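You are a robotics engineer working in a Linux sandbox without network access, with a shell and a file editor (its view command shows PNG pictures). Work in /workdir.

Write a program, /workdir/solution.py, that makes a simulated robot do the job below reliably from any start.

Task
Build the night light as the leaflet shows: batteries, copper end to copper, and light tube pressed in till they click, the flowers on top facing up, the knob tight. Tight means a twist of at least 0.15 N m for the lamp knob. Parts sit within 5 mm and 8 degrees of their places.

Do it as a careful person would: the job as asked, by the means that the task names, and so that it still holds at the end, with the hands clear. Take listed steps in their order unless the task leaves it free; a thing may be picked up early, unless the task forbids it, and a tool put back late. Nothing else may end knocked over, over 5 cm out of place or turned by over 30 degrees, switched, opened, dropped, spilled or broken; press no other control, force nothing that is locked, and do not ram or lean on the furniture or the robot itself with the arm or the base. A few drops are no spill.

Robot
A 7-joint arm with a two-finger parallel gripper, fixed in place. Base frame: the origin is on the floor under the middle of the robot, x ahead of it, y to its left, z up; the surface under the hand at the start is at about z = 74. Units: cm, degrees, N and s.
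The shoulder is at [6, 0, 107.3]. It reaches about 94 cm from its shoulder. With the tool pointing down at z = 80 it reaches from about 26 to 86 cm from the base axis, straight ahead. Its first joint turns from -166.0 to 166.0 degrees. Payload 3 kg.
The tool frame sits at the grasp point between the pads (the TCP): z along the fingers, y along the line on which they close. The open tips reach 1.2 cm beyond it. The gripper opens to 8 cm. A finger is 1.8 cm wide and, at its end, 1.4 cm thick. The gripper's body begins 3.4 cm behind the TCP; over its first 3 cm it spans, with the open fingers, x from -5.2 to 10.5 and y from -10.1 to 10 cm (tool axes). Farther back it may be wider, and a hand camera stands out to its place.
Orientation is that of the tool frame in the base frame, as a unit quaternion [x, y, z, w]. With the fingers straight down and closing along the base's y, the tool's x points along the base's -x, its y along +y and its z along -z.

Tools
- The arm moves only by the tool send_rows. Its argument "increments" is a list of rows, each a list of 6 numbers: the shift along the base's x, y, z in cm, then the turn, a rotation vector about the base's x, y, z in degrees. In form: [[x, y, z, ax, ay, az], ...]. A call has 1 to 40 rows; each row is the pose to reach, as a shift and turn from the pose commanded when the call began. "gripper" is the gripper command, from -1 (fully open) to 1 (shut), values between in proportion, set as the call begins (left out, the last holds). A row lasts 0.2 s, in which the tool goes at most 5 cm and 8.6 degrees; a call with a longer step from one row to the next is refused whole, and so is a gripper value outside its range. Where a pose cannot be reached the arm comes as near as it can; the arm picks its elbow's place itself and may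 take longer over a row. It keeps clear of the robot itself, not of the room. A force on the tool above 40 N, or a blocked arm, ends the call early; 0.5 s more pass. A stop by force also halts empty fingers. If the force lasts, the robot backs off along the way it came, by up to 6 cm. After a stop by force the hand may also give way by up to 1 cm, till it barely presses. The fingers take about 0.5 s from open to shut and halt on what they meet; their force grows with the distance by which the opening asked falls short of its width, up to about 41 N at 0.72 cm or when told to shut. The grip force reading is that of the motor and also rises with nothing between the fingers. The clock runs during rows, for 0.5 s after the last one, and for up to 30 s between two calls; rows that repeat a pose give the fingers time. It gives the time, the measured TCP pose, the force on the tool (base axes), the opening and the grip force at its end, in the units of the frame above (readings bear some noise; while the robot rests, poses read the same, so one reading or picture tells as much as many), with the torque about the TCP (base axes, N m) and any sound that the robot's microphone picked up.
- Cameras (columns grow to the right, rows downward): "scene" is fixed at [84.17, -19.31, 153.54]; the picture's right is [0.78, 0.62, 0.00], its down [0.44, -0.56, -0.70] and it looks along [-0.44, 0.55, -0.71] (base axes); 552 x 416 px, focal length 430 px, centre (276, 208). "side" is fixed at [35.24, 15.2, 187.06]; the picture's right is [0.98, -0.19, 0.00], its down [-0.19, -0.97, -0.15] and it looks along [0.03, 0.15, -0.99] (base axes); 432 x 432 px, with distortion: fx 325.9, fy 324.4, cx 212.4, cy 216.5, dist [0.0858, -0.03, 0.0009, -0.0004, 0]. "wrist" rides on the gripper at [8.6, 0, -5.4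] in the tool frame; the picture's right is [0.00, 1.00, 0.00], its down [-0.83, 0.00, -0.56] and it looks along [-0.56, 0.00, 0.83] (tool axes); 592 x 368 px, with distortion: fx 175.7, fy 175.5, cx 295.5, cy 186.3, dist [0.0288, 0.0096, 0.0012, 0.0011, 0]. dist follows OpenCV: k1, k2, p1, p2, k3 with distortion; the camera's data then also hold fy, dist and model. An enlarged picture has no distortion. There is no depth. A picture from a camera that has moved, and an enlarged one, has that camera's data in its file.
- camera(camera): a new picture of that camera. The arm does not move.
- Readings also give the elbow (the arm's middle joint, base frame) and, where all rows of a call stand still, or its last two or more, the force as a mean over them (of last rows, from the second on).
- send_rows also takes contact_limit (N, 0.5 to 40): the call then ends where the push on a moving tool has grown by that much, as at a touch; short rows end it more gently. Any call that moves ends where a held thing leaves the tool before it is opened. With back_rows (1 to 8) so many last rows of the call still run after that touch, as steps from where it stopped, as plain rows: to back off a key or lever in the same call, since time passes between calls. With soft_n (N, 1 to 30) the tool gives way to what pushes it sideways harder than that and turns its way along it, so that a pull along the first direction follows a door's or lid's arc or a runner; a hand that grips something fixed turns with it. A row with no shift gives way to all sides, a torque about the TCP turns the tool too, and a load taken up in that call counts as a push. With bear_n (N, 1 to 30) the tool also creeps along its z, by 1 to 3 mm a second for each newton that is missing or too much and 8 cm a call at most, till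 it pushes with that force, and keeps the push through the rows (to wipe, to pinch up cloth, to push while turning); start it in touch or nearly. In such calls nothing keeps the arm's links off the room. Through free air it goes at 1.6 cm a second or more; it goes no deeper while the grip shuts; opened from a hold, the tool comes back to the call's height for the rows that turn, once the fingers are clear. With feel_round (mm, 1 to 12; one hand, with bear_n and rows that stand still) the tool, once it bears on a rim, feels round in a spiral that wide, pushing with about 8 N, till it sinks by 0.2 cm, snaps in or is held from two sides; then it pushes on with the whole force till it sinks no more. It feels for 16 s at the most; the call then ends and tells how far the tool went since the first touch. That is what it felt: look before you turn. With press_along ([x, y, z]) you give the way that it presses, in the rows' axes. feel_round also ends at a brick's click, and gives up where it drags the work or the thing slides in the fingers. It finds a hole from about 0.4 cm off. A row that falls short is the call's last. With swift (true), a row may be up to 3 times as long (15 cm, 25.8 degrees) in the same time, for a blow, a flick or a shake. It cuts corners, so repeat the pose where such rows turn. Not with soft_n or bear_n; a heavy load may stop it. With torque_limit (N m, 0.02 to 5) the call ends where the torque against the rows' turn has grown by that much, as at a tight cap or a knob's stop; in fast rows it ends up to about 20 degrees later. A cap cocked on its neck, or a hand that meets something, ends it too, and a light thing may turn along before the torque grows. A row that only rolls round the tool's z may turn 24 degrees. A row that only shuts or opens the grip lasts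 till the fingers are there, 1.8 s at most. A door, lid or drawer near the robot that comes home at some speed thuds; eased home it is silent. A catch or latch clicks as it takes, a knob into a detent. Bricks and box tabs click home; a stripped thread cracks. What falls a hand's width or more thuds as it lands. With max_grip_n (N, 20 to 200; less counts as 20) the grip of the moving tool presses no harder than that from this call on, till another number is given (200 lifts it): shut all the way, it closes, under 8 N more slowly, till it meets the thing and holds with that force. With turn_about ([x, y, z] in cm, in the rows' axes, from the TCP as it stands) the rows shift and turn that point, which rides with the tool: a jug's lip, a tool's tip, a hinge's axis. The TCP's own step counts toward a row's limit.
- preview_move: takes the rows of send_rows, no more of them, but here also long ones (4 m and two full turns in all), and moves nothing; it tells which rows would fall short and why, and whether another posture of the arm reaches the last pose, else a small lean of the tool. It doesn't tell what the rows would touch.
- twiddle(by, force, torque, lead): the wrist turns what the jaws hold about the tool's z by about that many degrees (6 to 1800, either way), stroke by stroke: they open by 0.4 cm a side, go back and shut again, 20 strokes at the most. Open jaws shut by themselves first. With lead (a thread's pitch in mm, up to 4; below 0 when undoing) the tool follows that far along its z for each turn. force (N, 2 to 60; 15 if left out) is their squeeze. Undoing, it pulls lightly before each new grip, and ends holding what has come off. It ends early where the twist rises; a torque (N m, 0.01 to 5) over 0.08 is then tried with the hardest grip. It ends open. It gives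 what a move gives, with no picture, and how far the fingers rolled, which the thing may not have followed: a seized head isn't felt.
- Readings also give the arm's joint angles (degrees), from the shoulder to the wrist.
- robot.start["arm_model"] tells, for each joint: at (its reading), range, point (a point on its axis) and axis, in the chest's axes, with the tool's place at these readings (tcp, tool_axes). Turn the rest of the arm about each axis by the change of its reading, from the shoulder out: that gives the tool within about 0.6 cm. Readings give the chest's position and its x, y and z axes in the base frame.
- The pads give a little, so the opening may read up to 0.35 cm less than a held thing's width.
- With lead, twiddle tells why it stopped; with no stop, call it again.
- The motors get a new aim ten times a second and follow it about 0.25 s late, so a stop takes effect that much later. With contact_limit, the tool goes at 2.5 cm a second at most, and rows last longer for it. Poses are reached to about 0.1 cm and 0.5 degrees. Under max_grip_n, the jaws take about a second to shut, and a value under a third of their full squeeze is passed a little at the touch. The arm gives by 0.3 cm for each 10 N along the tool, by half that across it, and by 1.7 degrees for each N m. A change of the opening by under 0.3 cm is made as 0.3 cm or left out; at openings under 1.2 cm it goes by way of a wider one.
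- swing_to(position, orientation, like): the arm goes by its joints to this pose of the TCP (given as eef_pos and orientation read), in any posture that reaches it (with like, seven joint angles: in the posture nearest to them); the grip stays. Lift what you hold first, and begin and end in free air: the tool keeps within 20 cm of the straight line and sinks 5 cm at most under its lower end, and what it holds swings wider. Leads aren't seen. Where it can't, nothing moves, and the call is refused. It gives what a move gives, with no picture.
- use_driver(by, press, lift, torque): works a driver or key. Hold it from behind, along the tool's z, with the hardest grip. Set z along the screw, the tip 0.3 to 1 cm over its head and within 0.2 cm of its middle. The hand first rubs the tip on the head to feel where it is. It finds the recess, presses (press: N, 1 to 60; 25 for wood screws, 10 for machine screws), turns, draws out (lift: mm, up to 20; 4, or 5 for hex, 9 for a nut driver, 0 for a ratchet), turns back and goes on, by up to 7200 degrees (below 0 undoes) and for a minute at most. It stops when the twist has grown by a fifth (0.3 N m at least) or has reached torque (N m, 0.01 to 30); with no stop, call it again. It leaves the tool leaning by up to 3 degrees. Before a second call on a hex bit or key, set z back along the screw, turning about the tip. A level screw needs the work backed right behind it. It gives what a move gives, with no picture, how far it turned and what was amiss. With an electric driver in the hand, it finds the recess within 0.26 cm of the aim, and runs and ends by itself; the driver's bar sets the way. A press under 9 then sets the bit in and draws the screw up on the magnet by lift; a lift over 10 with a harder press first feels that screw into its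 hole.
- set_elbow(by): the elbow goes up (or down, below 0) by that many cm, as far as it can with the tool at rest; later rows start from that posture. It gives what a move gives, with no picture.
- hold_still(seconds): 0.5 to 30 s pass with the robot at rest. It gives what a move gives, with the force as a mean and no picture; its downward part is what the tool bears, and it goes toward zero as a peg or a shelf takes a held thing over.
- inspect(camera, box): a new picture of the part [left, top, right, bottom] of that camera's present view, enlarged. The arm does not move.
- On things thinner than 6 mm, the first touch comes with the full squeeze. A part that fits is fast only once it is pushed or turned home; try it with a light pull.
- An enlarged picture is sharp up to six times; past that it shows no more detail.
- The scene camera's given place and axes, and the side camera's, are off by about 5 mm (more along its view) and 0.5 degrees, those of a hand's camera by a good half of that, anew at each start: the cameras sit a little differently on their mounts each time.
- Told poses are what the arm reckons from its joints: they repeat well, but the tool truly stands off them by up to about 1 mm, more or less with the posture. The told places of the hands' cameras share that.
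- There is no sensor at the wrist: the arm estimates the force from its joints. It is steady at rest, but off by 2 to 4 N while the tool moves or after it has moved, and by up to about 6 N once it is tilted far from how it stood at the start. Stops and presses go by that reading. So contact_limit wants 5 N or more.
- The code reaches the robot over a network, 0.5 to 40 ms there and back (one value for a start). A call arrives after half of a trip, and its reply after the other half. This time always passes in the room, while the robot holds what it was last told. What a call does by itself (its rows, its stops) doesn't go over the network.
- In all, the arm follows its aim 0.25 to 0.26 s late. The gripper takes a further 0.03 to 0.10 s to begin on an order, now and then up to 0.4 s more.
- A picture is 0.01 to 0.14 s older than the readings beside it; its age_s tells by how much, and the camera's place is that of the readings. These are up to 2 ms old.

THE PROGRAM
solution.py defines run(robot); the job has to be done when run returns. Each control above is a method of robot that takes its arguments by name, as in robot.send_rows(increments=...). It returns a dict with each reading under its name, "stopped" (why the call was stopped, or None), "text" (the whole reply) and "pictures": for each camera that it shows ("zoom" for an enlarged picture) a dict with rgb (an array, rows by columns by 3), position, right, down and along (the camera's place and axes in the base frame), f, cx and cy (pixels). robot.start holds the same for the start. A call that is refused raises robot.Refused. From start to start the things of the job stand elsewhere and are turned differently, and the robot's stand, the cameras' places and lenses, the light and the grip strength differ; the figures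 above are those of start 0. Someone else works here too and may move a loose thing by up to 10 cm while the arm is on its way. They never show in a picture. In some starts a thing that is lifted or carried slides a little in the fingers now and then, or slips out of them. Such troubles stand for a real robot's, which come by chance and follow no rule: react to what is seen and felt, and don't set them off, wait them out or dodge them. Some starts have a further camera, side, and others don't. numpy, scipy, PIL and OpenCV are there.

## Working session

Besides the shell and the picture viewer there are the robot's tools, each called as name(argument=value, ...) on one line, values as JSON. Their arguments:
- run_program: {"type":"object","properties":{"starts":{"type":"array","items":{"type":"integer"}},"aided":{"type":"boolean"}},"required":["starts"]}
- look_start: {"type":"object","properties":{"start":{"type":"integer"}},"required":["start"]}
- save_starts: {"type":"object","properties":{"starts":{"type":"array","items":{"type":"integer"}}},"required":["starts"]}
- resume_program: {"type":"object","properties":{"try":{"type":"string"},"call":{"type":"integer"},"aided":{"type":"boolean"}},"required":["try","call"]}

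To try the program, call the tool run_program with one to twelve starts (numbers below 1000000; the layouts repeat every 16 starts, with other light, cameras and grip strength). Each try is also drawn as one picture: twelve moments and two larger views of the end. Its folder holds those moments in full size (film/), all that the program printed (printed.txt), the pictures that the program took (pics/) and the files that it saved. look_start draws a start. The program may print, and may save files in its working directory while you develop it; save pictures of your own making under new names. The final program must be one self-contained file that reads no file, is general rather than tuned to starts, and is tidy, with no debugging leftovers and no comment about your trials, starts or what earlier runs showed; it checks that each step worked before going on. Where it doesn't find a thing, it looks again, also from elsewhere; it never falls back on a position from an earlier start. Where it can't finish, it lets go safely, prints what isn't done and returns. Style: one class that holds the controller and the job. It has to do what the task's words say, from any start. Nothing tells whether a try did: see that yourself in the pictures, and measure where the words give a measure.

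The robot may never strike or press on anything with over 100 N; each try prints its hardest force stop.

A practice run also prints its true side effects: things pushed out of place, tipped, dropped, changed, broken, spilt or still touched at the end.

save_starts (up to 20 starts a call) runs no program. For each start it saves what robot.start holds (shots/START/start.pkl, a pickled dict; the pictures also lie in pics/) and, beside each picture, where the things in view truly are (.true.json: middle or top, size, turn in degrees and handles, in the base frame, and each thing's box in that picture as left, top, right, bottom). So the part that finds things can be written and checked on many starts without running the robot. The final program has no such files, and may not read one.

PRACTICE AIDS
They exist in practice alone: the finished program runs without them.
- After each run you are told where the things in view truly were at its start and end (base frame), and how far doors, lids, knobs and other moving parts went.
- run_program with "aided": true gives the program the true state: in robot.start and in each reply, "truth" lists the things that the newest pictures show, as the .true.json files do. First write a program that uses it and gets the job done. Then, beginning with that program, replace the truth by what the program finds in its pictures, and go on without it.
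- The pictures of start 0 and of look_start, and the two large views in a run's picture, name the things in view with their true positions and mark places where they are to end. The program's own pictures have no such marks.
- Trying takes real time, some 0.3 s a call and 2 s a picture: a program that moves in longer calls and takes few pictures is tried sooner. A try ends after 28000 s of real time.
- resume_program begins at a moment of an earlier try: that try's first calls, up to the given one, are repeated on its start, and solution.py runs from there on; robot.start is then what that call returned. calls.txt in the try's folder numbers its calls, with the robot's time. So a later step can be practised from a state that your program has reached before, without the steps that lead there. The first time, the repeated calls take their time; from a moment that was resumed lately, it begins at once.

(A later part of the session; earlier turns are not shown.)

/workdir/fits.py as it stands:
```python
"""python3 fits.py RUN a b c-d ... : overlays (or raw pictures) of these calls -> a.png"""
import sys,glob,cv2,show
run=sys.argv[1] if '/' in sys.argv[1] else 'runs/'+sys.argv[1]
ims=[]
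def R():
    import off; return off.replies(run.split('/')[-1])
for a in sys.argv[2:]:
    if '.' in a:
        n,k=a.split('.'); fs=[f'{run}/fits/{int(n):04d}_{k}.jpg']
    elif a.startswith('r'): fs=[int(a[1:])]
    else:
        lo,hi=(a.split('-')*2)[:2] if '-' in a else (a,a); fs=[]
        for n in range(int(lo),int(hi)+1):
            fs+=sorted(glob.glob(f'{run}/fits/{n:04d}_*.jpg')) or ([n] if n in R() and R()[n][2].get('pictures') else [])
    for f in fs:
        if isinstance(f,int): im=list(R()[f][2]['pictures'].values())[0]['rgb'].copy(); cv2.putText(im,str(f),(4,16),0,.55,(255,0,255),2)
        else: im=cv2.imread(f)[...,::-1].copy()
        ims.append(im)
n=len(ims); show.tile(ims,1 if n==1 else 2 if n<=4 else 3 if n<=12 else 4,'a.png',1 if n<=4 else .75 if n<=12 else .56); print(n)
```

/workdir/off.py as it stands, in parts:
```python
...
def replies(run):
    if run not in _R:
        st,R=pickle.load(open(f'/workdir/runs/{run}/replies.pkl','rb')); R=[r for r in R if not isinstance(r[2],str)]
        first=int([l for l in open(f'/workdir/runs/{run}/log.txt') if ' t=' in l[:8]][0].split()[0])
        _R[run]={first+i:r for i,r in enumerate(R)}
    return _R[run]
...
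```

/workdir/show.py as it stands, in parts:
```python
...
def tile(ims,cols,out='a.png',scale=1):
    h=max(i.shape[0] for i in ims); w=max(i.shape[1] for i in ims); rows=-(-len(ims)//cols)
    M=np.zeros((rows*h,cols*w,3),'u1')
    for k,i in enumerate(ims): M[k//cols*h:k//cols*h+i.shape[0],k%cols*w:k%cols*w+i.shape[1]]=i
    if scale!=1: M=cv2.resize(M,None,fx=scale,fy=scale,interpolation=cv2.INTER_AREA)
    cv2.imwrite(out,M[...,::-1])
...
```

run_program(starts=[0,2,3,4,5,6], aided=true)

```text
start 0: the program ran to its end; ended at 289 s after 227 calls; force stops 0; side effects: none; picture: runs/021_start0/film.png
truly, at the start (base frame, cm): lamp foot middle [46.0, 50.6, 76.7], turned -118.0 degrees; battery cover middle [27.0, 64.3, 76.7], turned 143.0 degrees; red ring middle [55.2, 15.3, 75.7], turned 160.0 degrees; mirror disc middle [64.7, 10.0, 81.2], turned -44.0 degrees; orange ring middle [59.4, 42.2, 74.9], turned 59.0 degrees; mirror disc middle [68.6, 14.1, 81.2], turned -44.0 degrees; yellow ring middle [60.2, 7.7, 75.4], turned 100.0 degrees; mirror disc middle [72.5, 18.1, 81.2], turned -44.0 degrees; green ring middle [62.7, 31.6, 75.7], turned 0.0 degrees; mirror disc middle [76.4, 22.1, 81.2], turned -44.0 degrees; blue ring middle [57.6, 20.6, 75.7], turned 24.0 degrees; violet flower disc middle [80.3, 26.2, 81.2], turned -44.0 degrees; fibre washer middle [10.5, 64.2, 75.9], turned -49.0 degrees; lamp battery middle [3.9, 63.1, 75.5], turned -20.0 degrees; lamp battery middle [7.4, 69.3, 75.5], turned -89.0 degrees; light tube middle [18.6, 57.3, 81.3], turned -49.0 degrees
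truly, at the end (base frame, cm): lamp foot middle [46.0, 50.6, 76.7], turned -118.0 degrees; battery cover middle [46.0, 50.6, 77.5], turned 134.0 degrees; red ring middle [46.0, 50.6, 80.7], turned 173.0 degrees; mirror disc middle [39.7, 64.0, 74.5], turned 50.0 degrees; orange ring middle [59.4, 42.2, 74.9], turned 59.0 degrees; mirror disc middle [68.6, 14.1, 81.2], turned -44.0 degrees; yellow ring middle [60.2, 7.7, 75.4], turned 100.0 degrees; mirror disc middle [72.5, 18.1, 81.2], turned -44.0 degrees; green ring middle [62.7, 31.6, 75.7], turned 0.0 degrees; mirror disc middle [76.4, 22.1, 81.2], turned -44.0 degrees; blue ring middle [57.6, 20.6, 75.7], turned 24.0 degrees; violet flower disc middle [80.3, 26.2, 81.2], turned -44.0 degrees; fibre washer middle [10.5, 64.2, 75.9], turned -49.0 degrees; lamp battery middle [44.4, 47.7, 76.6], turned -120.0 degrees; lamp battery middle [47.6, 53.5, 76.6], turned -119.0 degrees; light tube middle [46.0, 50.6, 84.6], turned -67.0 degrees
mirror disc 1: it slipped out of the fingers
mirror disc 1: there is no way to take it
mirror disc 1: there is no way to take it
mirror disc 1: there is no way to take it
Not done: mirror disc 1, orange ring, mirror disc 2, yellow ring, mirror disc 3, green ring, mirror disc 4, blue ring, flower disc, washer, knob
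calls 227 time 289.1

start 2: the program ran to its end; ended at 107 s after 86 calls; force stops 0; side effects: none; picture: runs/021_start2/film.png
truly, at the start (base frame, cm): lamp foot middle [43.3, 59.1, 76.7], turned 43.0 degrees; battery cover middle [19.0, 82.6, 76.7], turned 156.0 degrees; red ring middle [61.7, 37.1, 75.7], turned 8.0 degrees; mirror disc middle [62.2, 13.2, 81.2], turned -45.0 degrees; orange ring middle [65.9, 45.0, 75.4], turned -83.0 degrees; mirror disc middle [66.1, 17.2, 81.2], turned -45.0 degrees; yellow ring middle [45.9, 23.0, 75.4], turned 153.0 degrees; mirror disc middle [70.0, 21.1, 81.2], turned -45.0 degrees; green ring middle [53.2, 19.0, 75.7], turned -95.0 degrees; mirror disc middle [74.0, 25.1, 81.2], turned -45.0 degrees; blue ring middle [64.3, 30.8, 75.7], turned 50.0 degrees; violet flower disc middle [77.9, 29.1, 81.2], turned -45.0 degrees; fibre washer middle [17.0, 66.6, 75.9], turned -47.0 degrees; lamp battery middle [26.1, 73.7, 75.5], turned 161.0 degrees; lamp battery middle [31.2, 68.9, 75.5], turned 121.0 degrees; light tube middle [25.3, 60.0, 81.3], turned -47.0 degrees
truly, at the end (base frame, cm): lamp foot middle [43.3, 59.1, 76.7], turned 43.0 degrees; battery cover middle [19.0, 82.6, 76.7], turned 156.0 degrees; red ring middle [61.7, 37.1, 75.7], turned 8.0 degrees; mirror disc middle [62.2, 13.2, 81.2], turned -45.0 degrees; orange ring middle [65.9, 45.0, 75.4], turned -83.0 degrees; mirror disc middle [66.1, 17.2, 81.2], turned -45.0 degrees; yellow ring middle [45.9, 23.0, 75.4], turned 153.0 degrees; mirror disc middle [70.0, 21.1, 81.2], turned -45.0 degrees; green ring middle [53.2, 19.0, 75.7], turned -95.0 degrees; mirror disc middle [74.0, 25.1, 81.2], turned -45.0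 degrees; blue ring middle [64.3, 30.8, 75.7], turned 50.0 degrees; violet flower disc middle [77.9, 29.1, 81.2], turned -45.0 degrees; fibre washer middle [17.0, 66.6, 75.9], turned -47.0 degrees; lamp battery middle [40.9, 56.9, 76.7], turned 43.0 degrees; lamp battery middle [31.1, 69.0, 75.5], turned 121.0 degrees; light tube middle [25.3, 60.0, 81.3], turned -47.0 degrees
second battery: there is no way to take it
second battery: there is no way to take it
second battery: there is no way to take it
second battery: there is no way to take it
Not done: second battery, cover, tube, red ring, mirror disc 1, orange ring, mirror disc 2, yellow ring, mirror disc 3, green ring, mirror disc 4, blue ring, flower disc, washer, knob
calls 86 time 107.0

start 3: the program ran to its end; ended at 95 s after 82 calls; force stops 0; side effects: none; picture: runs/021_start3/film.png
truly, at the start (base frame, cm): lamp foot middle [49.2, 37.4, 76.7], turned 54.0 degrees; battery cover middle [13.3, 73.6, 76.7], turned 29.0 degrees; red ring middle [50.2, 7.3, 75.7], turned -168.0 degrees; mirror disc middle [57.5, 0.9, 81.2], turned -45.0 degrees; orange ring middle [76.4, 25.9, 74.9], turned -54.0 degrees; mirror disc middle [61.5, 4.8, 81.2], turned -45.0 degrees; yellow ring middle [42.8, 11.3, 75.7], turned 105.0 degrees; mirror disc middle [65.5, 8.7, 81.2], turned -45.0 degrees; green ring middle [51.9, 18.7, 75.7], turned 99.0 degrees; mirror disc middle [69.4, 12.7, 81.2], turned -45.0 degrees; blue ring middle [56.3, -3.2, 75.7], turned 43.0 degrees; violet flower disc middle [73.4, 16.6, 81.2], turned -45.0 degrees; fibre washer middle [12.0, 60.7, 75.9], turned -46.0 degrees; lamp battery middle [12.4, 44.0, 75.5], turned 119.0 degrees; lamp battery middle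 [25.5, 56.3, 75.5], turned 91.0 degrees; light tube middle [20.3, 54.2, 81.3], turned -46.0 degrees
truly, at the end (base frame, cm): lamp foot middle [49.2, 37.4, 76.7], turned 54.0 degrees; battery cover middle [13.3, 73.6, 76.7], turned 29.0 degrees; red ring middle [50.2, 7.3, 75.7], turned -168.0 degrees; mirror disc middle [57.5, 0.9, 81.2], turned -45.0 degrees; orange ring middle [76.4, 25.9, 74.9], turned -54.0 degrees; mirror disc middle [61.5, 4.8, 81.2], turned -45.0 degrees; yellow ring middle [42.8, 11.3, 75.7], turned 105.0 degrees; mirror disc middle [65.5, 8.7, 81.2], turned -45.0 degrees; green ring middle [51.9, 18.7, 75.7], turned 99.0 degrees; mirror disc middle [69.4, 12.7, 81.2], turned -45.0 degrees; blue ring middle [56.3, -3.2, 75.7], turned 43.0 degrees; violet flower disc middle [73.4, 16.6, 81.2], turned -45.0 degrees; fibre washer middle [12.0, 60.7, 75.9], turned -46.0 degrees; lamp battery middle [51.1, 40.1, 76.6], turned 55.0 degrees; lamp battery middle [25.5, 56.3, 75.5], turned 91.0 degrees; light tube middle [20.3, 54.2, 81.3], turned -46.0 degrees
second battery: there is no way to take it
second battery: there is no way to take it
second battery: there is no way to take it
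second battery: there is no way to take it
Not done: second battery, cover, tube, red ring, mirror disc 1, orange ring, mirror disc 2, yellow ring, mirror disc 3, green ring, mirror disc 4, blue ring, flower disc, washer, knob
calls 82 time 95.1

start 4: the program ran to its end; ended at 371 s after 223 calls; force stops 1, the hardest at 43 N; side effects: none; picture: runs/021_start4/film.png
truly, at the start (base frame, cm): lamp foot middle [60.6, 40.6, 76.7], turned -108.0 degrees; battery cover middle [31.5, 68.5, 76.7], turned -55.0 degrees; red ring middle [67.2, 18.7, 75.7], turned 133.0 degrees; mirror disc middle [67.7, 5.8, 81.2], turned -45.0 degrees; orange ring middle [78.5, 35.7, 75.4], turned -115.0 degrees; mirror disc middle [71.6, 9.8, 81.2], turned -45.0 degrees; yellow ring middle [63.1, 15.2, 75.7], turned -20.0 degrees; mirror disc middle [75.6, 13.7, 81.2], turned -45.0 degrees; green ring middle [69.5, 23.3, 75.7], turned -125.0 degrees; mirror disc middle [79.6, 17.7, 81.2], turned -45.0 degrees; blue ring middle [57.5, 8.9, 75.4], turned -32.0 degrees; violet flower disc middle [83.5, 21.6, 81.2], turned -45.0 degrees; fibre washer middle [25.2, 59.3, 75.9], turned -39.0 degrees; lamp battery middle [19.9, 70.0, 75.5], turned 158.0 degrees; lamp battery middle [21.5, 48.7, 75.5], turned 147.0 degrees; light tube middle [34.3, 53.9, 81.3], turned -39.0 degrees
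truly, at the end (base frame, cm): lamp foot middle [60.7, 40.6, 76.7], turned -108.0 degrees; battery cover middle [31.5, 68.5, 76.7], turned -55.0 degrees; red ring middle [67.2, 18.7, 75.7], turned 133.0 degrees; mirror disc middle [67.7, 5.8, 81.2], turned -45.0 degrees; orange ring middle [78.5, 35.7, 75.4], turned -115.0 degrees; mirror disc middle [71.6, 9.8, 81.2], turned -45.0 degrees; yellow ring middle [63.1, 15.2, 75.7], turned -20.0 degrees; mirror disc middle [75.6, 13.7, 81.2], turned -45.0 degrees; green ring middle [69.5, 23.3, 75.7], turned -125.0 degrees; mirror disc middle [79.6, 17.7, 81.2], turned -45.0 degrees; blue ring middle [57.5, 8.9, 75.4], turned -32.0 degrees; violet flower disc middle [83.5, 21.6, 81.2], turned -45.0 degrees; fibre washer middle [25.2, 59.3, 75.9], turned -39.0 degrees; lamp battery middle [19.9, 70.0, 75.5], turned 158.0 degrees; lamp battery middle [61.7, 43.8, 77.1], turned -116.0 degrees; light tube middle [34.3, 53.9, 81.3], turned -39.0 degrees
first battery: it did not click
first battery: it is not to be seen
first battery: it is not to be seen
first battery: it is not to be seen
Not done: first battery, second battery, cover, tube, red ring, mirror disc 1, orange ring, mirror disc 2, yellow ring, mirror disc 3, green ring, mirror disc 4, blue ring, flower disc, washer, knob
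calls 223 time 370.9

start 5: the program ran to its end; ended at 857 s after 552 calls; force stops 0; side effects: none; picture: runs/021_start5/film.png
truly, at the start (base frame, cm): lamp foot middle [48.2, 46.4, 76.7], turned -1.0 degrees; battery cover middle [21.8, 82.3, 76.7], turned 86.0 degrees; red ring middle [56.0, 23.2, 75.7], turned 103.0 degrees; mirror disc middle [66.1, 7.8, 81.2], turned -40.0 degrees; orange ring middle [73.1, 34.4, 75.7], turned -40.0 degrees; mirror disc middle [69.7, 12.0, 81.2], turned -40.0 degrees; yellow ring middle [65.3, 32.8, 75.7], turned 101.0 degrees; mirror disc middle [73.4, 16.3, 81.2], turned -40.0 degrees; green ring middle [63.9, 22.0, 75.7], turned -139.0 degrees; mirror disc middle [77.0, 20.6, 81.2], turned -40.0 degrees; blue ring middle [58.2, 9.4, 75.7], turned 80.0 degrees; violet flower disc middle [80.6, 24.8, 81.2], turned -40.0 degrees; fibre washer middle [16.5, 65.5, 75.9], turned -48.0 degrees; lamp battery middle [12.8, 63.5, 75.5], turned 35.0 degrees; lamp battery middle [7.5, 69.2, 75.5], turned 102.0 degrees; light tube middle [24.6, 58.6, 81.3], turned -48.0 degrees
truly, at the end (base frame, cm): lamp foot middle [48.2, 46.4, 76.7], turned -1.0 degrees; battery cover middle [48.2, 46.4, 77.5], turned 54.0 degrees; red ring middle [48.2, 46.4, 80.7], turned 126.0 degrees; mirror disc middle [48.2, 46.4, 81.7], turned 14.0 degrees; orange ring middle [48.2, 46.4, 82.6], turned 39.0 degrees; mirror disc middle [48.2, 46.4, 83.6], turned 11.0 degrees; yellow ring middle [48.2, 46.4, 84.5], turned 142.0 degrees; mirror disc middle [48.2, 46.3, 85.5], turned 11.0 degrees; green ring middle [48.2, 46.3, 86.5], turned -108.0 degrees; mirror disc middle [48.2, 46.3, 87.4], turned 11.0 degrees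; blue ring middle [48.2, 46.4, 88.4], turned 128.0 degrees; violet flower disc middle [48.2, 46.4, 89.3], turned 106.0 degrees; fibre washer middle [48.2, 46.4, 89.5], turned -80.0 degrees; lamp battery middle [44.9, 46.5, 76.6], turned 0.0 degrees; lamp battery middle [51.5, 46.3, 76.6], turned -1.0 degrees; light tube middle [48.2, 46.4, 84.6], turned -60.0 degrees
The night light is built.
calls 552 time 857.0

start 6: the program ran to its end; ended at 523 s after 379 calls; force stops 0; side effects: lamp disc0 is still touched; picture: runs/021_start6/film.png
truly, at the start (base frame, cm): lamp foot middle [48.6, 49.3, 76.7], turned 124.0 degrees; battery cover middle [17.0, 74.6, 76.7], turned -100.0 degrees; red ring middle [47.7, 26.6, 75.7], turned 125.0 degrees; mirror disc middle [58.4, 10.5, 81.2], turned -41.0 degrees; orange ring middle [67.2, 37.4, 75.7], turned 70.0 degrees; mirror disc middle [62.1, 14.7, 81.2], turned -41.0 degrees; yellow ring middle [53.1, 10.8, 75.7], turned -27.0 degrees; mirror disc middle [65.8, 19.0, 81.2], turned -41.0 degrees; green ring middle [60.5, 28.3, 75.7], turned -114.0 degrees; mirror disc middle [69.4, 23.2, 81.2], turned -41.0 degrees; blue ring middle [55.8, 22.0, 75.7], turned -173.0 degrees; violet flower disc middle [73.1, 27.4, 81.2], turned -41.0 degrees; fibre washer middle [13.6, 62.4, 75.9], turned -43.0 degrees; lamp battery middle [7.0, 62.3, 75.5], turned -132.0 degrees; lamp battery middle [17.9, 54.8, 75.5], turned -125.0 degrees; light tube middle [22.4, 56.4, 81.3], turned -43.0 degrees
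truly, at the end (base frame, cm): lamp foot middle [48.6, 49.3, 76.7], turned 124.0 degrees; battery cover middle [48.6, 49.4, 77.5], turned -129.0 degrees; red ring middle [48.6, 49.3, 80.7], turned 139.0 degrees; mirror disc middle [-10.0, 64.0, 102.8], turned -176.0 degrees; orange ring middle [67.2, 37.4, 75.7], turned 70.0 degrees; mirror disc middle [62.1, 14.7, 81.2], turned -41.0 degrees; yellow ring middle [53.1, 10.8, 75.7], turned -27.0 degrees; mirror disc middle [65.8, 19.0, 81.2], turned -41.0 degrees; green ring middle [60.5, 28.3, 75.7], turned -114.0 degrees; mirror disc middle [69.4, 23.2, 81.2], turned -41.0 degrees; blue ring middle [55.8, 22.0, 75.7], turned -173.0 degrees; violet flower disc middle [73.1, 27.4, 81.2], turned -41.0 degrees; fibre washer middle [13.6, 62.4, 75.9], turned -43.0 degrees; lamp battery middle [50.5, 46.6, 76.6], turned 125.0 degrees; lamp battery middle [46.7, 52.0, 76.6], turned 124.0 degrees; light tube middle [48.6, 49.3, 84.6], turned -69.0 degrees
mirror disc 1: it does not go into its place
mirror disc 1: it is not to be seen
mirror disc 1: it is not to be seen
mirror disc 1: it is not to be seen
Not done: mirror disc 1, orange ring, mirror disc 2, yellow ring, mirror disc 3, green ring, mirror disc 4, blue ring, flower disc, washer, knob
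calls 379 time 523.5
```

```bash
cd /workdir; cat > lg.sh <<'EOF'
# lg.sh RUN from to : compact log of calls from..to
awk -v a=$2 -v b=$3 '/^ *[0-9]+ t=/{n=$1} n>=a&&n<=b' runs/$1/log.txt | grep -v "measure sure" | sed -e 's/ cpu=[0-9.]*//; s/t=None //; s/camera=wrist//; s/send_rows/rows/; s/position=//; s/, /,/g; s/  */ /g; s/\.0\([],]\)/\1/g; s/; the commanded.*//; s/box=.*//' | cut -c1-${4:-170}
EOF
grep -n "!!!\|===" runs/021_start0/log.txt | sed -n 6,9p; sh lg.sh 021_start0 190 212; echo; grep -A1 "!!!\|=== do mirror" runs/021_start6/log.txt | cut -c1-60 | head -5
```

```text
310:=== do mirror disc 1 (state 170)
373:!!! mirror disc 1 it slipped out of the fingers
376:=== do mirror disc 1 (state 218)
383:!!! mirror disc 1 there is no way to take it
 190 inspect 
 held mirror disc 1 moved 0.00 in_hand [0.35 0. 5.3 ] axis [ 0. -1. -0.] | ERR [ 0.13 -1.29 0.01] truth yaw 24.0 tilt 179
 191 t=253.5 rows n=1 to=[0.06,-0.02,-0.71,0.41,-0.08,-0.21] -> p=[48.33,45.85,91.36] F=[-1.8,-0.9,2.6] w=0.02 
 192 t=255.1 rows n=20 to=[0.01,-0.04,-5.76,-0.05,-0.25,-0.13] contact_limit=6 -> p=[48.36,45.88,90.64] F=[-2.2,-1.9,5.4] w=0.02 stopped in row 5: the force on the tool c
 193 t=256.0 rows n=2 to=[0,0,1.46,0,0,0] -> p=[48.39,45.79,92.03] F=[-1.7,-1.3,2.1] w=0.02 
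 194 t=256.9 rows n=1 to=[-0.05,0.02,0.07,-0.03,0.09,0.2] -> p=[48.31,45.89,92.12] F=[-1.9,-1.7,2.1] w=0.02 
 195 inspect 
 196 inspect 
 held mirror disc 1 moved 0.04 in_hand [0.39 0. 5.31] axis [ 0. -1. -0.] | ERR [ 0.14 -1.34 0.06] truth yaw 24.0 tilt 179
 197 t=257.8 rows n=1 to=[0.08,-0.04,-0.72,-0.03,0.09,0.2] -> p=[48.38,45.79,91.39] F=[-1.6,-1.7,2.5] w=0.02 
 198 t=259.5 rows n=20 to=[0.01,0.06,-5.79,-0.13,0.15,-0.37] contact_limit=6 -> p=[48.44,45.83,90.63] F=[-2.8,-1.8,5.5] w=0.02 stopped in row 5: the force on the tool cha
 199 t=260.4 rows n=2 to=[0,0,1.47,0,0,0] -> p=[48.4,45.81,91.97] F=[-1.8,-0.9,0.9] w=0.02 
 200 t=261.3 rows n=1 to=[0.29,0.04,0.13,-0.05,-0.25,-0.45] -> p=[48.72,45.86,92.15] F=[-1.7,-0.5,2] w=0.02 
 201 inspect 
 202 inspect 
 held mirror disc 1 moved 0.02 in_hand [0.41 0. 5.31] axis [ 0. -1. -0.] | ERR [ 0.11 -1.28 0.08] truth yaw 24.0 tilt 179
 203 t=262.4 rows n=1 to=[0.02,-0.01,-0.77,0.3,0.07,0.28] -> p=[48.71,45.87,91.36] F=[-1.8,-1.5,1.9] w=0.02 
 204 t=264.4 rows n=20 to=[0.03,-0.02,-5.78,-0.05,-0.25,-0.13] contact_limit=6 -> p=[48.75,45.89,90.24] F=[-2.6,-1.1,6.8] w=0.06 stopped in row 7: the force on the tool c
 205 t=265.3 rows n=2 to=[0,0,1.84,0,0,0] -> p=[48.75,45.83,91.88] F=[-1.9,-1.2,1.7] w=0.02 
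 206 t=266.2 rows n=1 to=[-0.16,0.28,0.2,-0.03,0.09,0.04] -> p=[48.55,46.09,92.08] F=[-2,-1.4,1.9] w=0.02 
 207 inspect 
 208 inspect 
 held mirror disc 1 moved 0.06 in_hand [0.35 0. 5.3 ] axis [ 0. -1. -0.] | ERR [ 0.22 -1.36 0.02] truth yaw 25.0 tilt 179
 209 t=267.1 rows n=1 to=[-0.06,0.03,-0.68,-0.03,0.09,0.04] -> p=[48.49,46.18,91.38] F=[-1.7,-0.3,2.9] w=0.02 
 210 t=268.9 rows n=20 to=[0,-0.06,-5.78,-0.03,0.09,0.04] contact_limit=6 -> p=[48.52,46.17,90.53] F=[-2.2,-1,7.4] w=0.04 stopped in row 6: the force on the tool changed 
 211 t=269.8 rows n=2 to=[0,0,1.57,0,0,0] -> p=[48.51,46.1,91.93] F=[-2,-0.6,1.9] w=0.02 
 212 t=270.7 rows n=1 to=[-0.32,0.02,0.17,-0.07,-0.17,-0.05] -> p=[48.12,46.16,92.1] F=[-1.8,-0.2,2.5] w=0.02 

=== do mirror disc 1 (state 170)
 171 t=228.6 cpu=1.3 send_rows n=1 to=[0, 0, 0, 0, 0, 0] gri
--
!!! mirror disc 1 it does not go into its place
 245 t=292.2 cpu=0.0 send_rows n=9 to=[0.0, 0.0, 8.0, 0.0, 0
```

```bash
cd /workdir && sh lg.sh 021_start0 176 189 150; sh lg.sh 021_start0 215 217 200; python3 fits.py 021_start0 r189 r190 r195 r196; grep " held mirror\| held flower" runs/021_start[56]/log.txt | cut -c6-160 | head -12
```

```text
 176 inspect 
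 fit0 measure score 0.90 at [64.74 10.11 81.23] axis [-0.69 -0.72 -0. ]
 remember mirror disc 1 [64.74 10.11 81.23] axis [-0.69 -0.72 -0. ] | ERR [0.04 0.11 0.03] truth yaw -44.0 tilt 90
 177 t=236.9 rows n=1 to=[-0.15,0.01,-1.25,0.01,0.52,0.21] -> p=[64.75,10.03,88.63] F=[-1.2,-0.1,0.9] w=1.91 
 178 t=238.7 rows n=6 to=[0.05,0,-2.18,-0.09,-0.06,-0.19] contact_limit=6 -> p=[64.75,10.05,86.45] F=[0.6,-0.9,1.5] w=1.91 
 179 t=239.6 rows n=1 to=[0,0,0,0,0,0] gripper=1.0 max_grip_n=200 -> p=[64.76,10.06,86.46] F=[0.6,-0.7,1.4] w=0.08 
 180 t=241.2 rows n=5 to=[0,0,3,0,0,0] -> p=[64.76,10.04,89.43] F=[-0.9,-0.5,-0.4] w=0.08 
 181 t=241.9 rows n=1 to=[0,0,3,0,0,0] -> p=[64.78,10.04,92.44] F=[-0.9,-1.4,-0.2] w=0.02 
 182 t=248.6 swing_to [42.5,39.9,107.9] like=[25,6,0,133,93,87,-48] -> p=[42.45,39.94,107.91] F=[-2,-0.9,2.7] w=0.02 
 183 t=250.1 swing_to [47.8,45.8,95.9] like=[28,30,1,116,96,86,-56] -> p=[47.9,45.84,95.83] F=[-2.7,-1.3,2.5] w=0.02 
 184 inspect 
 fit0 measure_lamp score 0.72 at [45.95 50.59 74.03] axis [0.01 0.01 1. ]
 lamp ok [45.95 50.59 74.03] yaw -118.3 tilt 0.94 | ERR [-0.05 -0.01 -2.67] truth yaw -118.0 tilt 0
 185 t=251.5 rows n=2 to=[0.03,-0.05,-3.77,-0.42,-0.07,-0.21] -> p=[47.91,45.78,92.13] F=[-2,0.1,2.3] w=0.02 
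 186 inspect 
 187 inspect 
 held mirror disc 1 moved 0.42 in_hand [0.35 0. 5.3 ] axis [ 0. -1. -0.] | ERR [ 0.1 -1.27 0.09] truth yaw 24.0 tilt 179
 188 t=252.6 rows n=1 to=[0.43,0.09,-0.03,-0.38,0.19,0.36] -> p=[48.28,45.83,92.11] F=[-2.6,0.1,2.4] w=0.02 
 189 inspect 
 215 t=271.6 rows n=1 to=[0.13,-0.02,-0.7,-0.15,-0.18,-0.03] -> p=[48.26,46.09,91.38] F=[-2,-1,2.7] w=0.02 
 216 t=274.3 rows n=20 to=[-0.01,0.05,-5.78,0.22,0.05,-0.05] contact_limit=6 -> p=[48.28,46.18,88.08] F=[-2.5,-0.8,2] w=0.0 stopped in row 12: the held thing left the tool
!!! mirror disc 1 it slipped out of the fingers
 217 t=275.2 rows n=1 to=[0,0,0,0,0,0] gripper=0.7 -> p=[48.3,46.16,88.07] F=[-2.6,-0.4,1.9] w=1.2 
4
021_start5/log.txt:     held mirror disc 1 moved 0.33 in_hand [0.22 0.   5.  ] axis [ 0. -1. -0.] | ERR [ 0.01 -0.09 -0.  ] truth yaw 11.0 tilt 179
021_start5/log.txt:     held mirror disc 1 moved 0.05 in_hand [0.21 0.   5.05] axis [ 0. -1. -0.] | ERR [-0.02  0.01  0.04] truth yaw 11.0 tilt 179
021_start5/log.txt:     held mirror disc 1 moved 0.00 in_hand [0.21 0.   5.05] axis [ 0. -1. -0.] | ERR [ 0.   -0.01 -0.05] truth yaw 11.0 tilt 180
021_start5/log.txt:     held mirror disc 1 moved 0.06 in_hand [0.18 0.   4.99] axis [ 0. -1. -0.] | ERR [-0.03 -0.1  -0.02] truth yaw 12.0 tilt 179
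021_start5/log.txt:     held mirror disc 1 moved 0.02 in_hand [0.19 0.   5.01] axis [ 0. -1. -0.] | ERR [ 0.03 -0.05 -0.06] truth yaw 11.0 tilt 179
021_start5/log.txt:     held mirror disc 1 moved 0.07 in_hand [0.24 0.   4.96] axis [ 0. -1. -0.] | ERR [-0.08 -0.14 -0.04] truth yaw 12.0 tilt 179
021_start5/log.txt:     held mirror disc 2 moved 0.14 in_hand [0.06 0.   5.08] axis [-0. -1. -0.] | ERR [-0.   -0.04  0.03] truth yaw 11.0 tilt 180
021_start5/log.txt:     held mirror disc 2 moved 0.05 in_hand [0.07 0.   5.03] axis [-0. -1. -0.] | ERR [-0.03 -0.13 -0.  ] truth yaw 11.0 tilt 180
021_start5/log.txt:     held mirror disc 2 moved 0.07 in_hand [0.02 0.   5.08] axis [-0. -1. -0.] | ERR [ 0.01 -0.09  0.02] truth yaw 12.0 tilt 179
021_start5/log.txt:     held mirror disc 2 moved 0.10 in_hand [0.11 0.   5.04] axis [-0. -1. -0.] | ERR [-0.07 -0.1  -0.03] truth yaw 11.0 tilt 180
021_start5/log.txt:     held mirror disc 2 moved 0.00 in_hand [0.11 0.   5.04] axis [-0. -1. -0.] | ERR [-0.06 -0.07 -0.03] truth yaw 11.0 tilt 179
021_start5/log.txt:     held mirror disc 2 moved 0.04 in_hand [0.08 0.   5.07] axis [-0. -1. -0.] | ERR [-0.02 -0.07 -0.04] truth yaw 12.0 tilt 180
```

View /workdir/a.png

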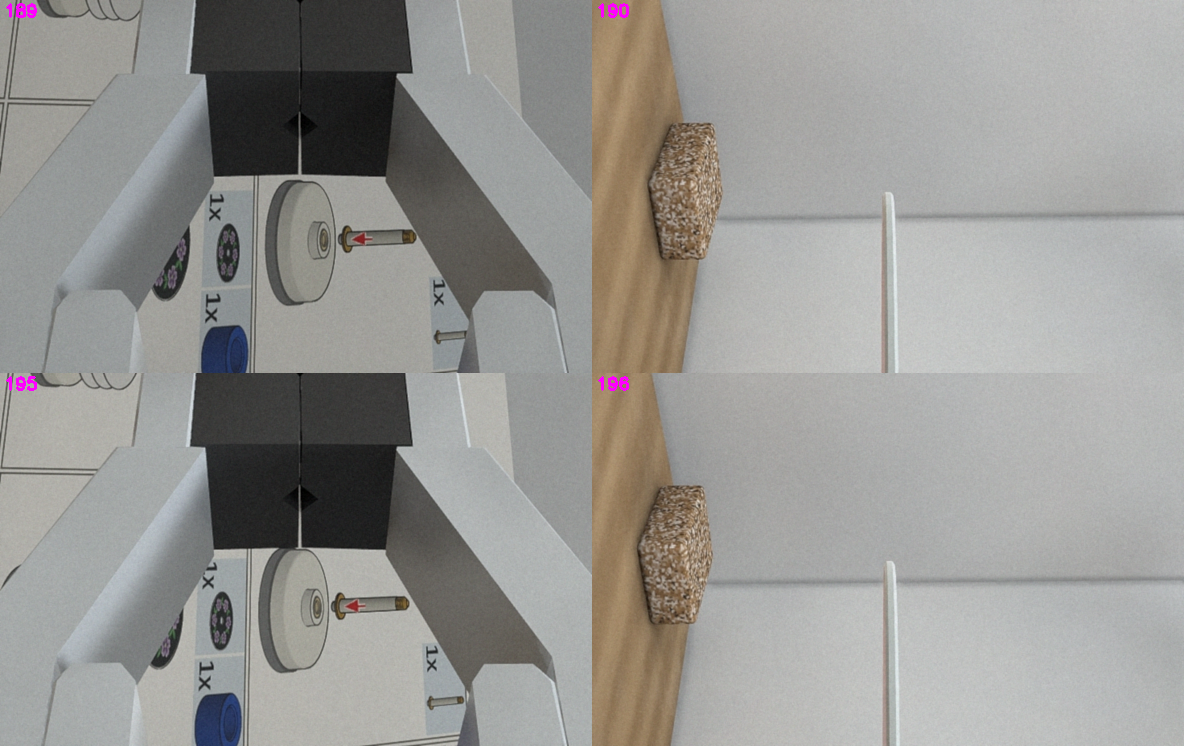

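```bash
cd /workdir && sh lg.sh 021_start6 177 196 150 | grep -v "^ *[0-9]* inspect\|fit0"; grep "=== do mirror disc 1\|=== do orange" runs/021_start5/log.txt;  grep "stopped in row" runs/021_start5/log.txt | sed -e 's/ cpu=[0-9.]*//; s/send_rows/rows/; s/, /,/g; s/  */ /g' | cut -c1-150 | head -30
```

```text
 177 t=237.8 rows n=1 to=[-0.1,-0.18,-1.27,0.07,-0.15,0.37] -> p=[58.54,10.42,88.63] F=[-1.2,-0.9,0.5] w=1.88 
 178 t=239.5 rows n=6 to=[-0.03,-0.07,-2.25,-0.21,0.08,0] contact_limit=6 -> p=[58.44,10.35,86.34] F=[-2.6,1,1.5] w=1.88 
 179 t=240.4 rows n=1 to=[0,0,0,0,0,0] gripper=1.0 max_grip_n=200 -> p=[58.44,10.35,86.34] F=[-2.7,1,1.4] w=0.1 
 180 t=241.9 rows n=5 to=[0,0,3,0,0,0] -> p=[58.4,10.34,89.31] F=[-2.1,-0.2,0.5] w=0.1 
 181 t=242.7 rows n=1 to=[0,0,3,0,0,0] -> p=[58.46,10.34,92.31] F=[-2.4,0.1,-0.1] w=0.1 
 182 t=246.4 swing_to [53.5,9.3,98.3] like=[8,-4,3,137,1,46,51] -> p=[53.55,9.41,98.34] F=[-1.4,0.1,1.5] w=0.1 
 183 t=250.3 swing_to [49,44.2,101.9] like=[29,16,1,128,111,75,-57] -> p=[49.06,44.27,101.88] F=[-1.1,-1,1.2] w=0.1 
 184 t=251.2 swing_to [49,44.2,95.9] like=[29,24,1,126,112,77,-63] -> p=[49.05,44.3,95.88] F=[-0.9,-3.5,0.6] w=0.1 
 lamp ok [48.63 49.29 74.05] yaw 124.4 tilt 0.35 | ERR [ 0.03 -0.01 -2.65] truth yaw 124.0 tilt 0
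 186 t=252.6 rows n=2 to=[-0.07,-0.16,-3.82,-0.49,0.41,0.14] -> p=[48.98,44.06,92.14] F=[-1.8,-3.4,0.1] w=0.1 
 held mirror disc 1 moved 0.47 in_hand [0.37 0. 4.98] axis [ 0. -1. -0.] | ERR [-0.18 -0.12 0.01] truth yaw 7.0 tilt 180
 189 t=253.5 rows n=1 to=[0.42,0.25,-0.05,0.01,0.02,-0.26] -> p=[49.38,44.38,91.98] F=[-1.9,-2.5,2.9] w=0.1 
 held mirror disc 1 moved 0.22 in_hand [0.5 0. 4.81] axis [ 0. -1. -0.] | ERR [-0.35 -0.32 0.06] truth yaw 7.0 tilt 180
 192 t=254.3 rows n=1 to=[0.12,0.15,-0.61,0.18,-0.05,0.14] -> p=[49.53,44.5,91.4] F=[-1.2,-2.2,0.7] w=0.1 
 193 t=255.7 rows n=19 to=[-0.03,0.03,-5.68,-0.23,0.01,0.23] contact_limit=6 -> p=[49.54,44.49,90.87] F=[-2,-1.9,3.8] w=0.1 stopped in row 4: the forc
 194 t=256.6 rows n=2 to=[0,0,1.2,0,0,0] -> p=[49.52,44.46,91.99] F=[-1.1,-2.8,2.9] w=0.1 
 195 t=257.4 rows n=1 to=[-0.02,0.07,0.08,-0.23,-0.07,0.14] -> p=[49.5,44.56,92.11] F=[-2.4,-2,0.5] w=0.1 
=== do mirror disc 1 (state 174)
=== do orange ring (state 228)
 193 t=258.1 rows n=20 to=[0.0,-0.03,-5.78,0.05,-0.42,-0.39] contact_limit=6 -> p=[49.27,41.5,90.56] F=[0.6,-4.8,4.5] w=0.09 stopped in row 5: the for
 200 t=262.9 rows n=20 to=[-0.0,0.09,-5.7,0.05,-0.34,-0.31] contact_limit=6 -> p=[49.2,41.34,90.4] F=[0.4,-1.8,2.6] w=0.09 stopped in row 6: the force
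 206 t=266.9 rows n=19 to=[-0.01,0.08,-5.64,0.03,-0.17,0.19] contact_limit=6 -> p=[49.53,41.37,90.89] F=[0.5,-2.0,4.2] w=0.09 stopped in row 4: the fo
 212 t=270.8 rows n=19 to=[0.01,-0.07,-5.63,-0.37,-0.2,0.18] contact_limit=6 -> p=[49.3,41.79,90.86] F=[2.1,-2.9,4.3] w=0.09 stopped in row 4: the for
 218 t=274.8 rows n=19 to=[-0.01,0.0,-5.64,-0.09,0.39,0.1] contact_limit=6 -> p=[49.1,41.61,90.74] F=[1.2,-3.8,2.2] w=0.09 stopped in row 4: the force
 224 t=280.3 rows n=20 to=[0.01,-0.02,-5.72,-0.08,0.31,0.02] contact_limit=6 -> p=[49.06,41.36,88.55] F=[3.7,-4.3,2.7] w=0.09 stopped in row 12: the f
 267 t=346.1 rows n=20 to=[0.04,0.03,-5.71,0.29,-0.26,-0.08] contact_limit=6 -> p=[49.1,41.32,90.44] F=[2.0,-2.2,2.1] w=0.09 stopped in row 6: the for
 273 t=350.1 rows n=19 to=[-0.01,0.06,-5.64,0.1,0.13,0.16] contact_limit=6 -> p=[49.12,41.45,90.59] F=[0.9,-3.4,3.5] w=0.09 stopped in row 5: the forc
 280 t=354.9 rows n=19 to=[-0.05,0.03,-5.69,0.1,0.13,-0.16] contact_limit=6 -> p=[49.26,41.44,90.73] F=[-0.3,-2.8,3.1] w=0.09 stopped in row 5: the fo
 286 t=358.9 rows n=19 to=[-0.05,0.04,-5.69,0.14,-0.36,0.0] contact_limit=6 -> p=[49.36,41.72,90.86] F=[1.4,-2.1,1.5] w=0.09 stopped in row 4: the for
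 292 t=362.8 rows n=19 to=[0.04,0.04,-5.63,-0.22,0.1,0.33] contact_limit=6 -> p=[48.97,41.7,90.86] F=[1.1,-2.2,3.5] w=0.09 stopped in row 4: the force
 298 t=367.0 rows n=19 to=[-0.02,-0.03,-5.67,0.27,0.06,-0.24] contact_limit=6 -> p=[48.89,41.35,90.48] F=[2.6,-3.1,4.1] w=0.09 stopped in row 5: the f
 348 t=443.6 rows n=18 to=[0.04,0.01,-5.15,0.48,0.25,0.02] contact_limit=6 -> p=[49.11,41.31,90.39] F=[-1.4,-4.5,4.1] w=0.09 stopped in row 6: the for
 354 t=447.9 rows n=18 to=[-0.04,0.06,-5.25,0.03,-0.27,0.35] contact_limit=6 -> p=[49.15,41.42,90.58] F=[0.2,-3.5,1.5] w=0.09 stopped in row 5: the fo
 360 t=451.9 rows n=16 to=[0.02,-0.01,-4.71,-0.12,-0.45,0.35] contact_limit=6 -> p=[49.45,41.43,90.87] F=[1.3,-1.0,2.9] w=0.09 stopped in row 4: the f
 366 t=455.9 rows n=18 to=[-0.04,0.04,-5.16,0.02,-0.12,0.03] contact_limit=6 -> p=[49.35,41.68,90.88] F=[1.8,-0.3,3.1] w=0.09 stopped in row 4: the fo
 372 t=459.9 rows n=17 to=[-0.03,0.0,-4.96,0.02,-0.12,0.03] contact_limit=6 -> p=[49.08,41.73,90.85] F=[2.4,-1.4,3.2] w=0.09 stopped in row 4: the for
 378 t=464.2 rows n=17 to=[0.01,-0.02,-4.88,-0.23,-0.05,-0.06] contact_limit=6 -> p=[48.96,41.28,90.35] F=[3.2,-2.9,1.4] w=0.09 stopped in row 6: the 
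 404 t=502.7 rows n=16 to=[0.0,-0.07,-4.75,-0.23,0.14,-0.2] contact_limit=6 -> p=[48.25,46.45,91.79] F=[-0.2,-1.6,1.4] w=2.7 stopped in row 5: the for
 409 t=506.9 rows n=16 to=[0.02,-0.04,-4.66,-0.12,0.26,-0.21] contact_limit=6 -> p=[48.25,46.38,91.71] F=[-0.7,-1.6,0.8] w=2.7 stopped in row 5: the f
 414 t=510.9 rows n=16 to=[-0.07,-0.0,-4.56,0.2,0.09,-0.2] contact_limit=6 -> p=[48.62,46.38,92.23] F=[-0.8,-0.9,0.9] w=2.7 stopped in row 4: the forc
 419 t=515.0 rows n=16 to=[-0.03,-0.02,-4.65,0.08,0.04,-0.09] contact_limit=6 -> p=[48.36,46.63,92.09] F=[-0.9,-3.0,2.1] w=2.7 stopped in row 5: the f
 424 t=519.2 rows n=16 to=[0.02,-0.05,-4.66,-0.05,0.12,0.42] contact_limit=6 -> p=[48.11,46.64,91.97] F=[0.1,-2.3,1.5] w=2.7 stopped in row 5: the for
 429 t=523.6 rows n=16 to=[0.04,0.04,-4.65,0.06,-0.0,-0.09] contact_limit=6 -> p=[48.08,46.35,91.74] F=[3.5,-1.0,0.3] w=2.7 stopped in row 6: the forc
 435 t=530.8 rows n=16 to=[-0.03,-0.04,-4.59,0.13,0.21,-0.1] contact_limit=6 -> p=[48.17,46.28,88.67] F=[2.6,3.1,-0.7] w=2.7 stopped in row 16: the fo
 481 t=595.3 rows n=13 to=[0.0,0.02,-3.84,0.37,0.15,0.06] contact_limit=6 -> p=[48.27,46.42,88.89] F=[0.0,-1.1,2.1] w=2.67 stopped in row 13: the forc
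 546 t=688.8 rows n=3 to=[-0.01,0.01,-0.87,0.15,-0.23,-0.01] contact_limit=6 -> p=[48.35,46.54,92.04] F=[0.5,0.2,1.2] w=2.7 stopped in row 3: the forc
```

```bash
cd /workdir && grep "=== \|measure_lamp score\|lamp ok\| held " runs/021_start5/log.txt | sed -n '17,200p' | awk '/ held /{if(h++)next} /===/{h=0} {print}' | sed -e 's/  */ /g; s/fit0 measure_lamp//; s/truth yaw//' | cut -c1-140; python3 fits.py 021_start5 $(grep -B1 "measure_lamp score" runs/021_start5/log.txt | awk '/inspect/{print $1}' | sed -n '4p;5p;6p;7p;10p;11p;14p;15p;16p')
```

```text
=== do red ring (state 153)
  score 0.80 at [48.22 46.4 74. ] axis [0. 0. 1.]
 lamp ok [48.22 46.4 74. ] yaw -1.2 tilt 0.25 | ERR [ 0.02 -0. -2.7 ]  -1.0 tilt 0
 held red ring moved 0.04 in_hand [-0.01 -0. 0.61] axis [-0.02 -0. -1. ] | ERR [0.03 0.03 0.02]  126.0 tilt 0
=== do mirror disc 1 (state 174)
  score 0.74 at [48.21 46.33 73.97] axis [0. 0.01 1. ]
 lamp ok [48.21 46.33 73.97] yaw -1.2 tilt 0.74 | ERR [ 0.01 -0.07 -2.73]  -1.0 tilt 0
 held mirror disc 1 moved 0.33 in_hand [0.22 0. 5. ] axis [ 0. -1. -0.] | ERR [ 0.01 -0.09 -0. ]  11.0 tilt 179
=== do orange ring (state 228)
  score 0.82 at [48.22 46.49 73.94] axis [0.01 0. 1. ]
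 lamp ok [48.22 46.49 73.94] yaw -1.2 tilt 0.32 | ERR [ 0.02 0.09 -2.76]  -1.0 tilt 0
 held orange ring moved 0.01 in_hand [-0. -0.01 0.49] axis [-0.17 -0. -0.99] | ERR [0.09 0.06 0.02]  39.0 tilt 0
=== do mirror disc 2 (state 248)
  score 0.76 at [48.21 46.43 73.98] axis [0. 0.01 1. ]
 lamp ok [48.21 46.43 73.98] yaw -1.2 tilt 0.47 | ERR [ 0.01 0.03 -2.72]  -1.0 tilt 0
 held mirror disc 2 moved 0.14 in_hand [0.06 0. 5.08] axis [-0. -1. -0.] | ERR [-0. -0.04 0.03]  11.0 tilt 180
=== do yellow ring (state 308)
  score 0.87 at [48.25 46.41 73.94] axis [0. 0.01 1. ]
 lamp ok [48.25 46.41 73.94] yaw -1.2 tilt 0.41 | ERR [ 0.05 0.01 -2.76]  -1.0 tilt 0
 held yellow ring moved 0.07 in_hand [ 0.03 -0. 0.6 ] axis [-0.02 -0.01 -1. ] | ERR [0. 0.03 0.06]  142.0 tilt 0
=== do mirror disc 3 (state 328)
  score 0.71 at [48.25 46.32 73.99] axis [0. 0.01 1. ]
 lamp ok [48.25 46.32 73.99] yaw -1.2 tilt 0.67 | ERR [ 0.05 -0.08 -2.71]  -1.0 tilt 0
 held mirror disc 3 moved 0.11 in_hand [0.05 0. 5.09] axis [ 0. -1. -0.] | ERR [ 0.02 -0. -0. ]  11.0 tilt 179
=== do green ring (state 388)
  score 0.86 at [48.22 46.32 73.94] axis [0.01 0.01 1. ]
 lamp ok [48.22 46.32 73.94] yaw -1.2 tilt 0.69 | ERR [ 0.02 -0.08 -2.76]  -1.0 tilt 0
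 held green ring moved 0.06 in_hand [-0.03 -0. 0.53] axis [-0.03 -0. -1. ] | ERR [0.03 0.05 0.06]  -108.0 tilt 1
=== do mirror disc 4 (state 438)
  score 0.58 at [48.25 46.45 73.88] axis [-0. -0. 1.]
 lamp ok [48.25 46.45 73.88] yaw -1.2 tilt 0.10 | ERR [ 0.05 0.05 -2.82]  -1.0 tilt 0
 held mirror disc 4 moved 0.39 in_hand [0.29 0. 4.9 ] axis [ 0. -1. -0.] | ERR [-0.09 -0.12 -0.03]  11.0 tilt 180
=== do blue ring (state 465)
  score 0.78 at [48.2 46.3 73.96] axis [0.01 0.01 1. ]
 lamp ok [48.2 46.3 73.96] yaw -1.2 tilt 0.67 | ERR [ 0. -0.1 -2.74]  -1.0 tilt 0
 held blue ring moved 0.06 in_hand [ 0.04 -0.01 0.55] axis [-0.02 0. -1. ] | ERR [0.07 0.01 0.06]  129.0 tilt 0
=== do flower disc (state 484)
  score 0.63 at [48.2 46.37 73.89] axis [-0. 0. 1.]
 lamp ok [48.2 46.37 73.89] yaw -1.2 tilt 0.20 | ERR [-0. -0.03 -2.81]  -1.0 tilt 0
 held flower disc moved 0.10 in_hand [0.06 0. 5.06] axis [-0. -1. 0.] | ERR [-0.03 -0.04 0.03]  107.0 tilt 0
=== do washer (state 507)
  score 0.76 at [48.15 46.45 73.92] axis [ 0. -0. 1.]
 lamp ok [48.15 46.45 73.92] yaw -1.2 tilt 0.18 | ERR [-0.05 0.05 -2.78]  -1.0 tilt 0
 held washer moved 0.13 in_hand [-0.13 0. 0.74] axis [-0. 0.03 -1. ] | ERR [ 0.17 0.17 -0.02]  -79.0 tilt 2
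=== do knob (state 528)
  score 0.71 at [48.14 46.41 73.91] axis [0. 0. 1.]
 lamp ok [48.14 46.41 73.91] yaw -1.2 tilt 0.26 | ERR [-0.06 0.01 -2.79]  -1.0 tilt 0
 held knob moved 0.10 in_hand [ 0.09 -0.01 0.63] axis [ 0.01 0. -1. ]
9
```

View /workdir/a.png

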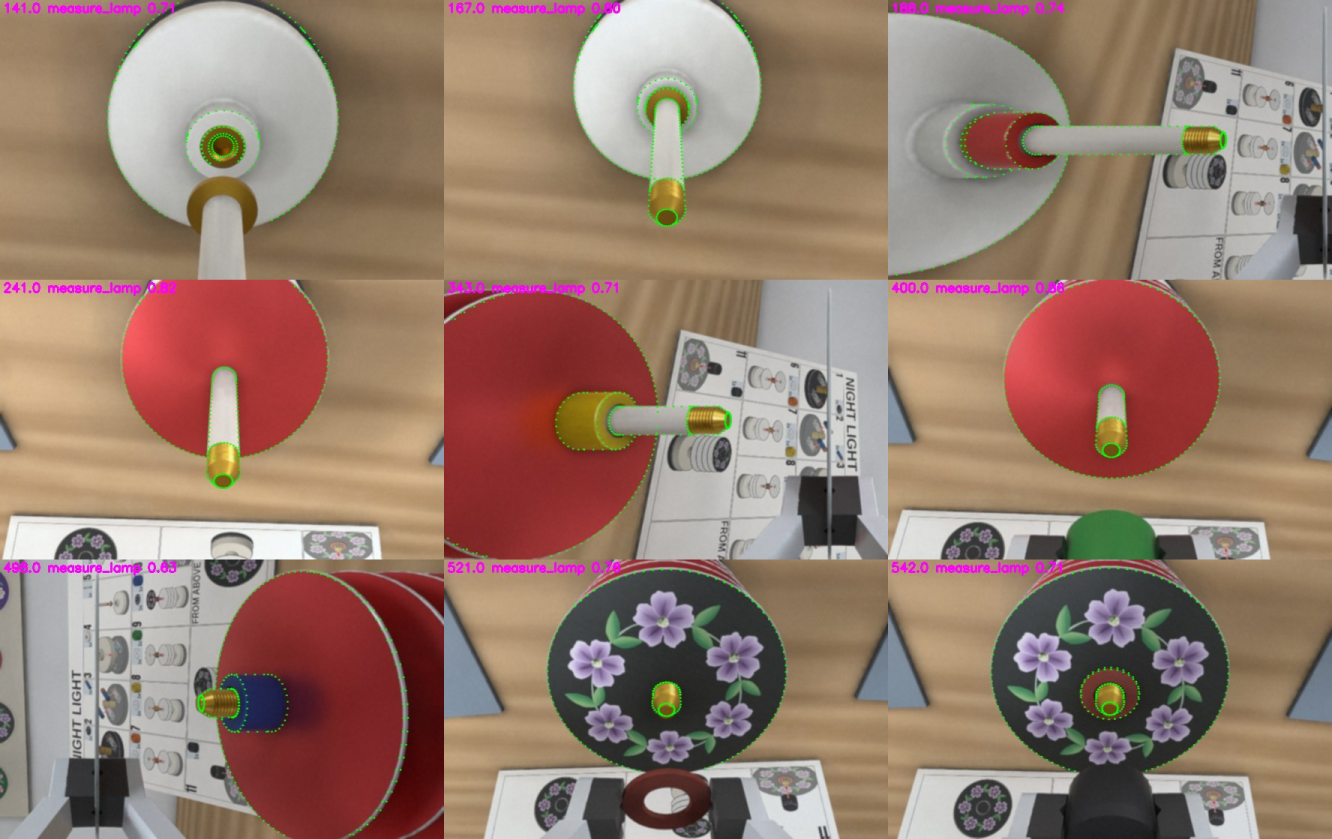

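```bash
cd /workdir && python3 fits.py 021_start6 r187 r188 r190 r191; cp a.png b.png; python3 - <<'EOF'
import off,show
ims=[]
for r,ns in (('021_start6',(187,188)),('021_start5',(187,188,261,262,452,453,498,499))):
    for n in ns:
        R=off.replies(r)[n]; print(n,R[0],end='; ')
        if R[2].get('pictures'): ims.append(list(R[2]['pictures'].values())[0]['rgb'][:,170:422])
show.tile(ims,5,'a.png',1)
EOF
```

```text
4
187 inspect; 188 inspect; 187 swing_to; 188 inspect; 261 swing_to; 262 inspect; 452 swing_to; 453 inspect; 498 inspect; 499 send_rows; 
```

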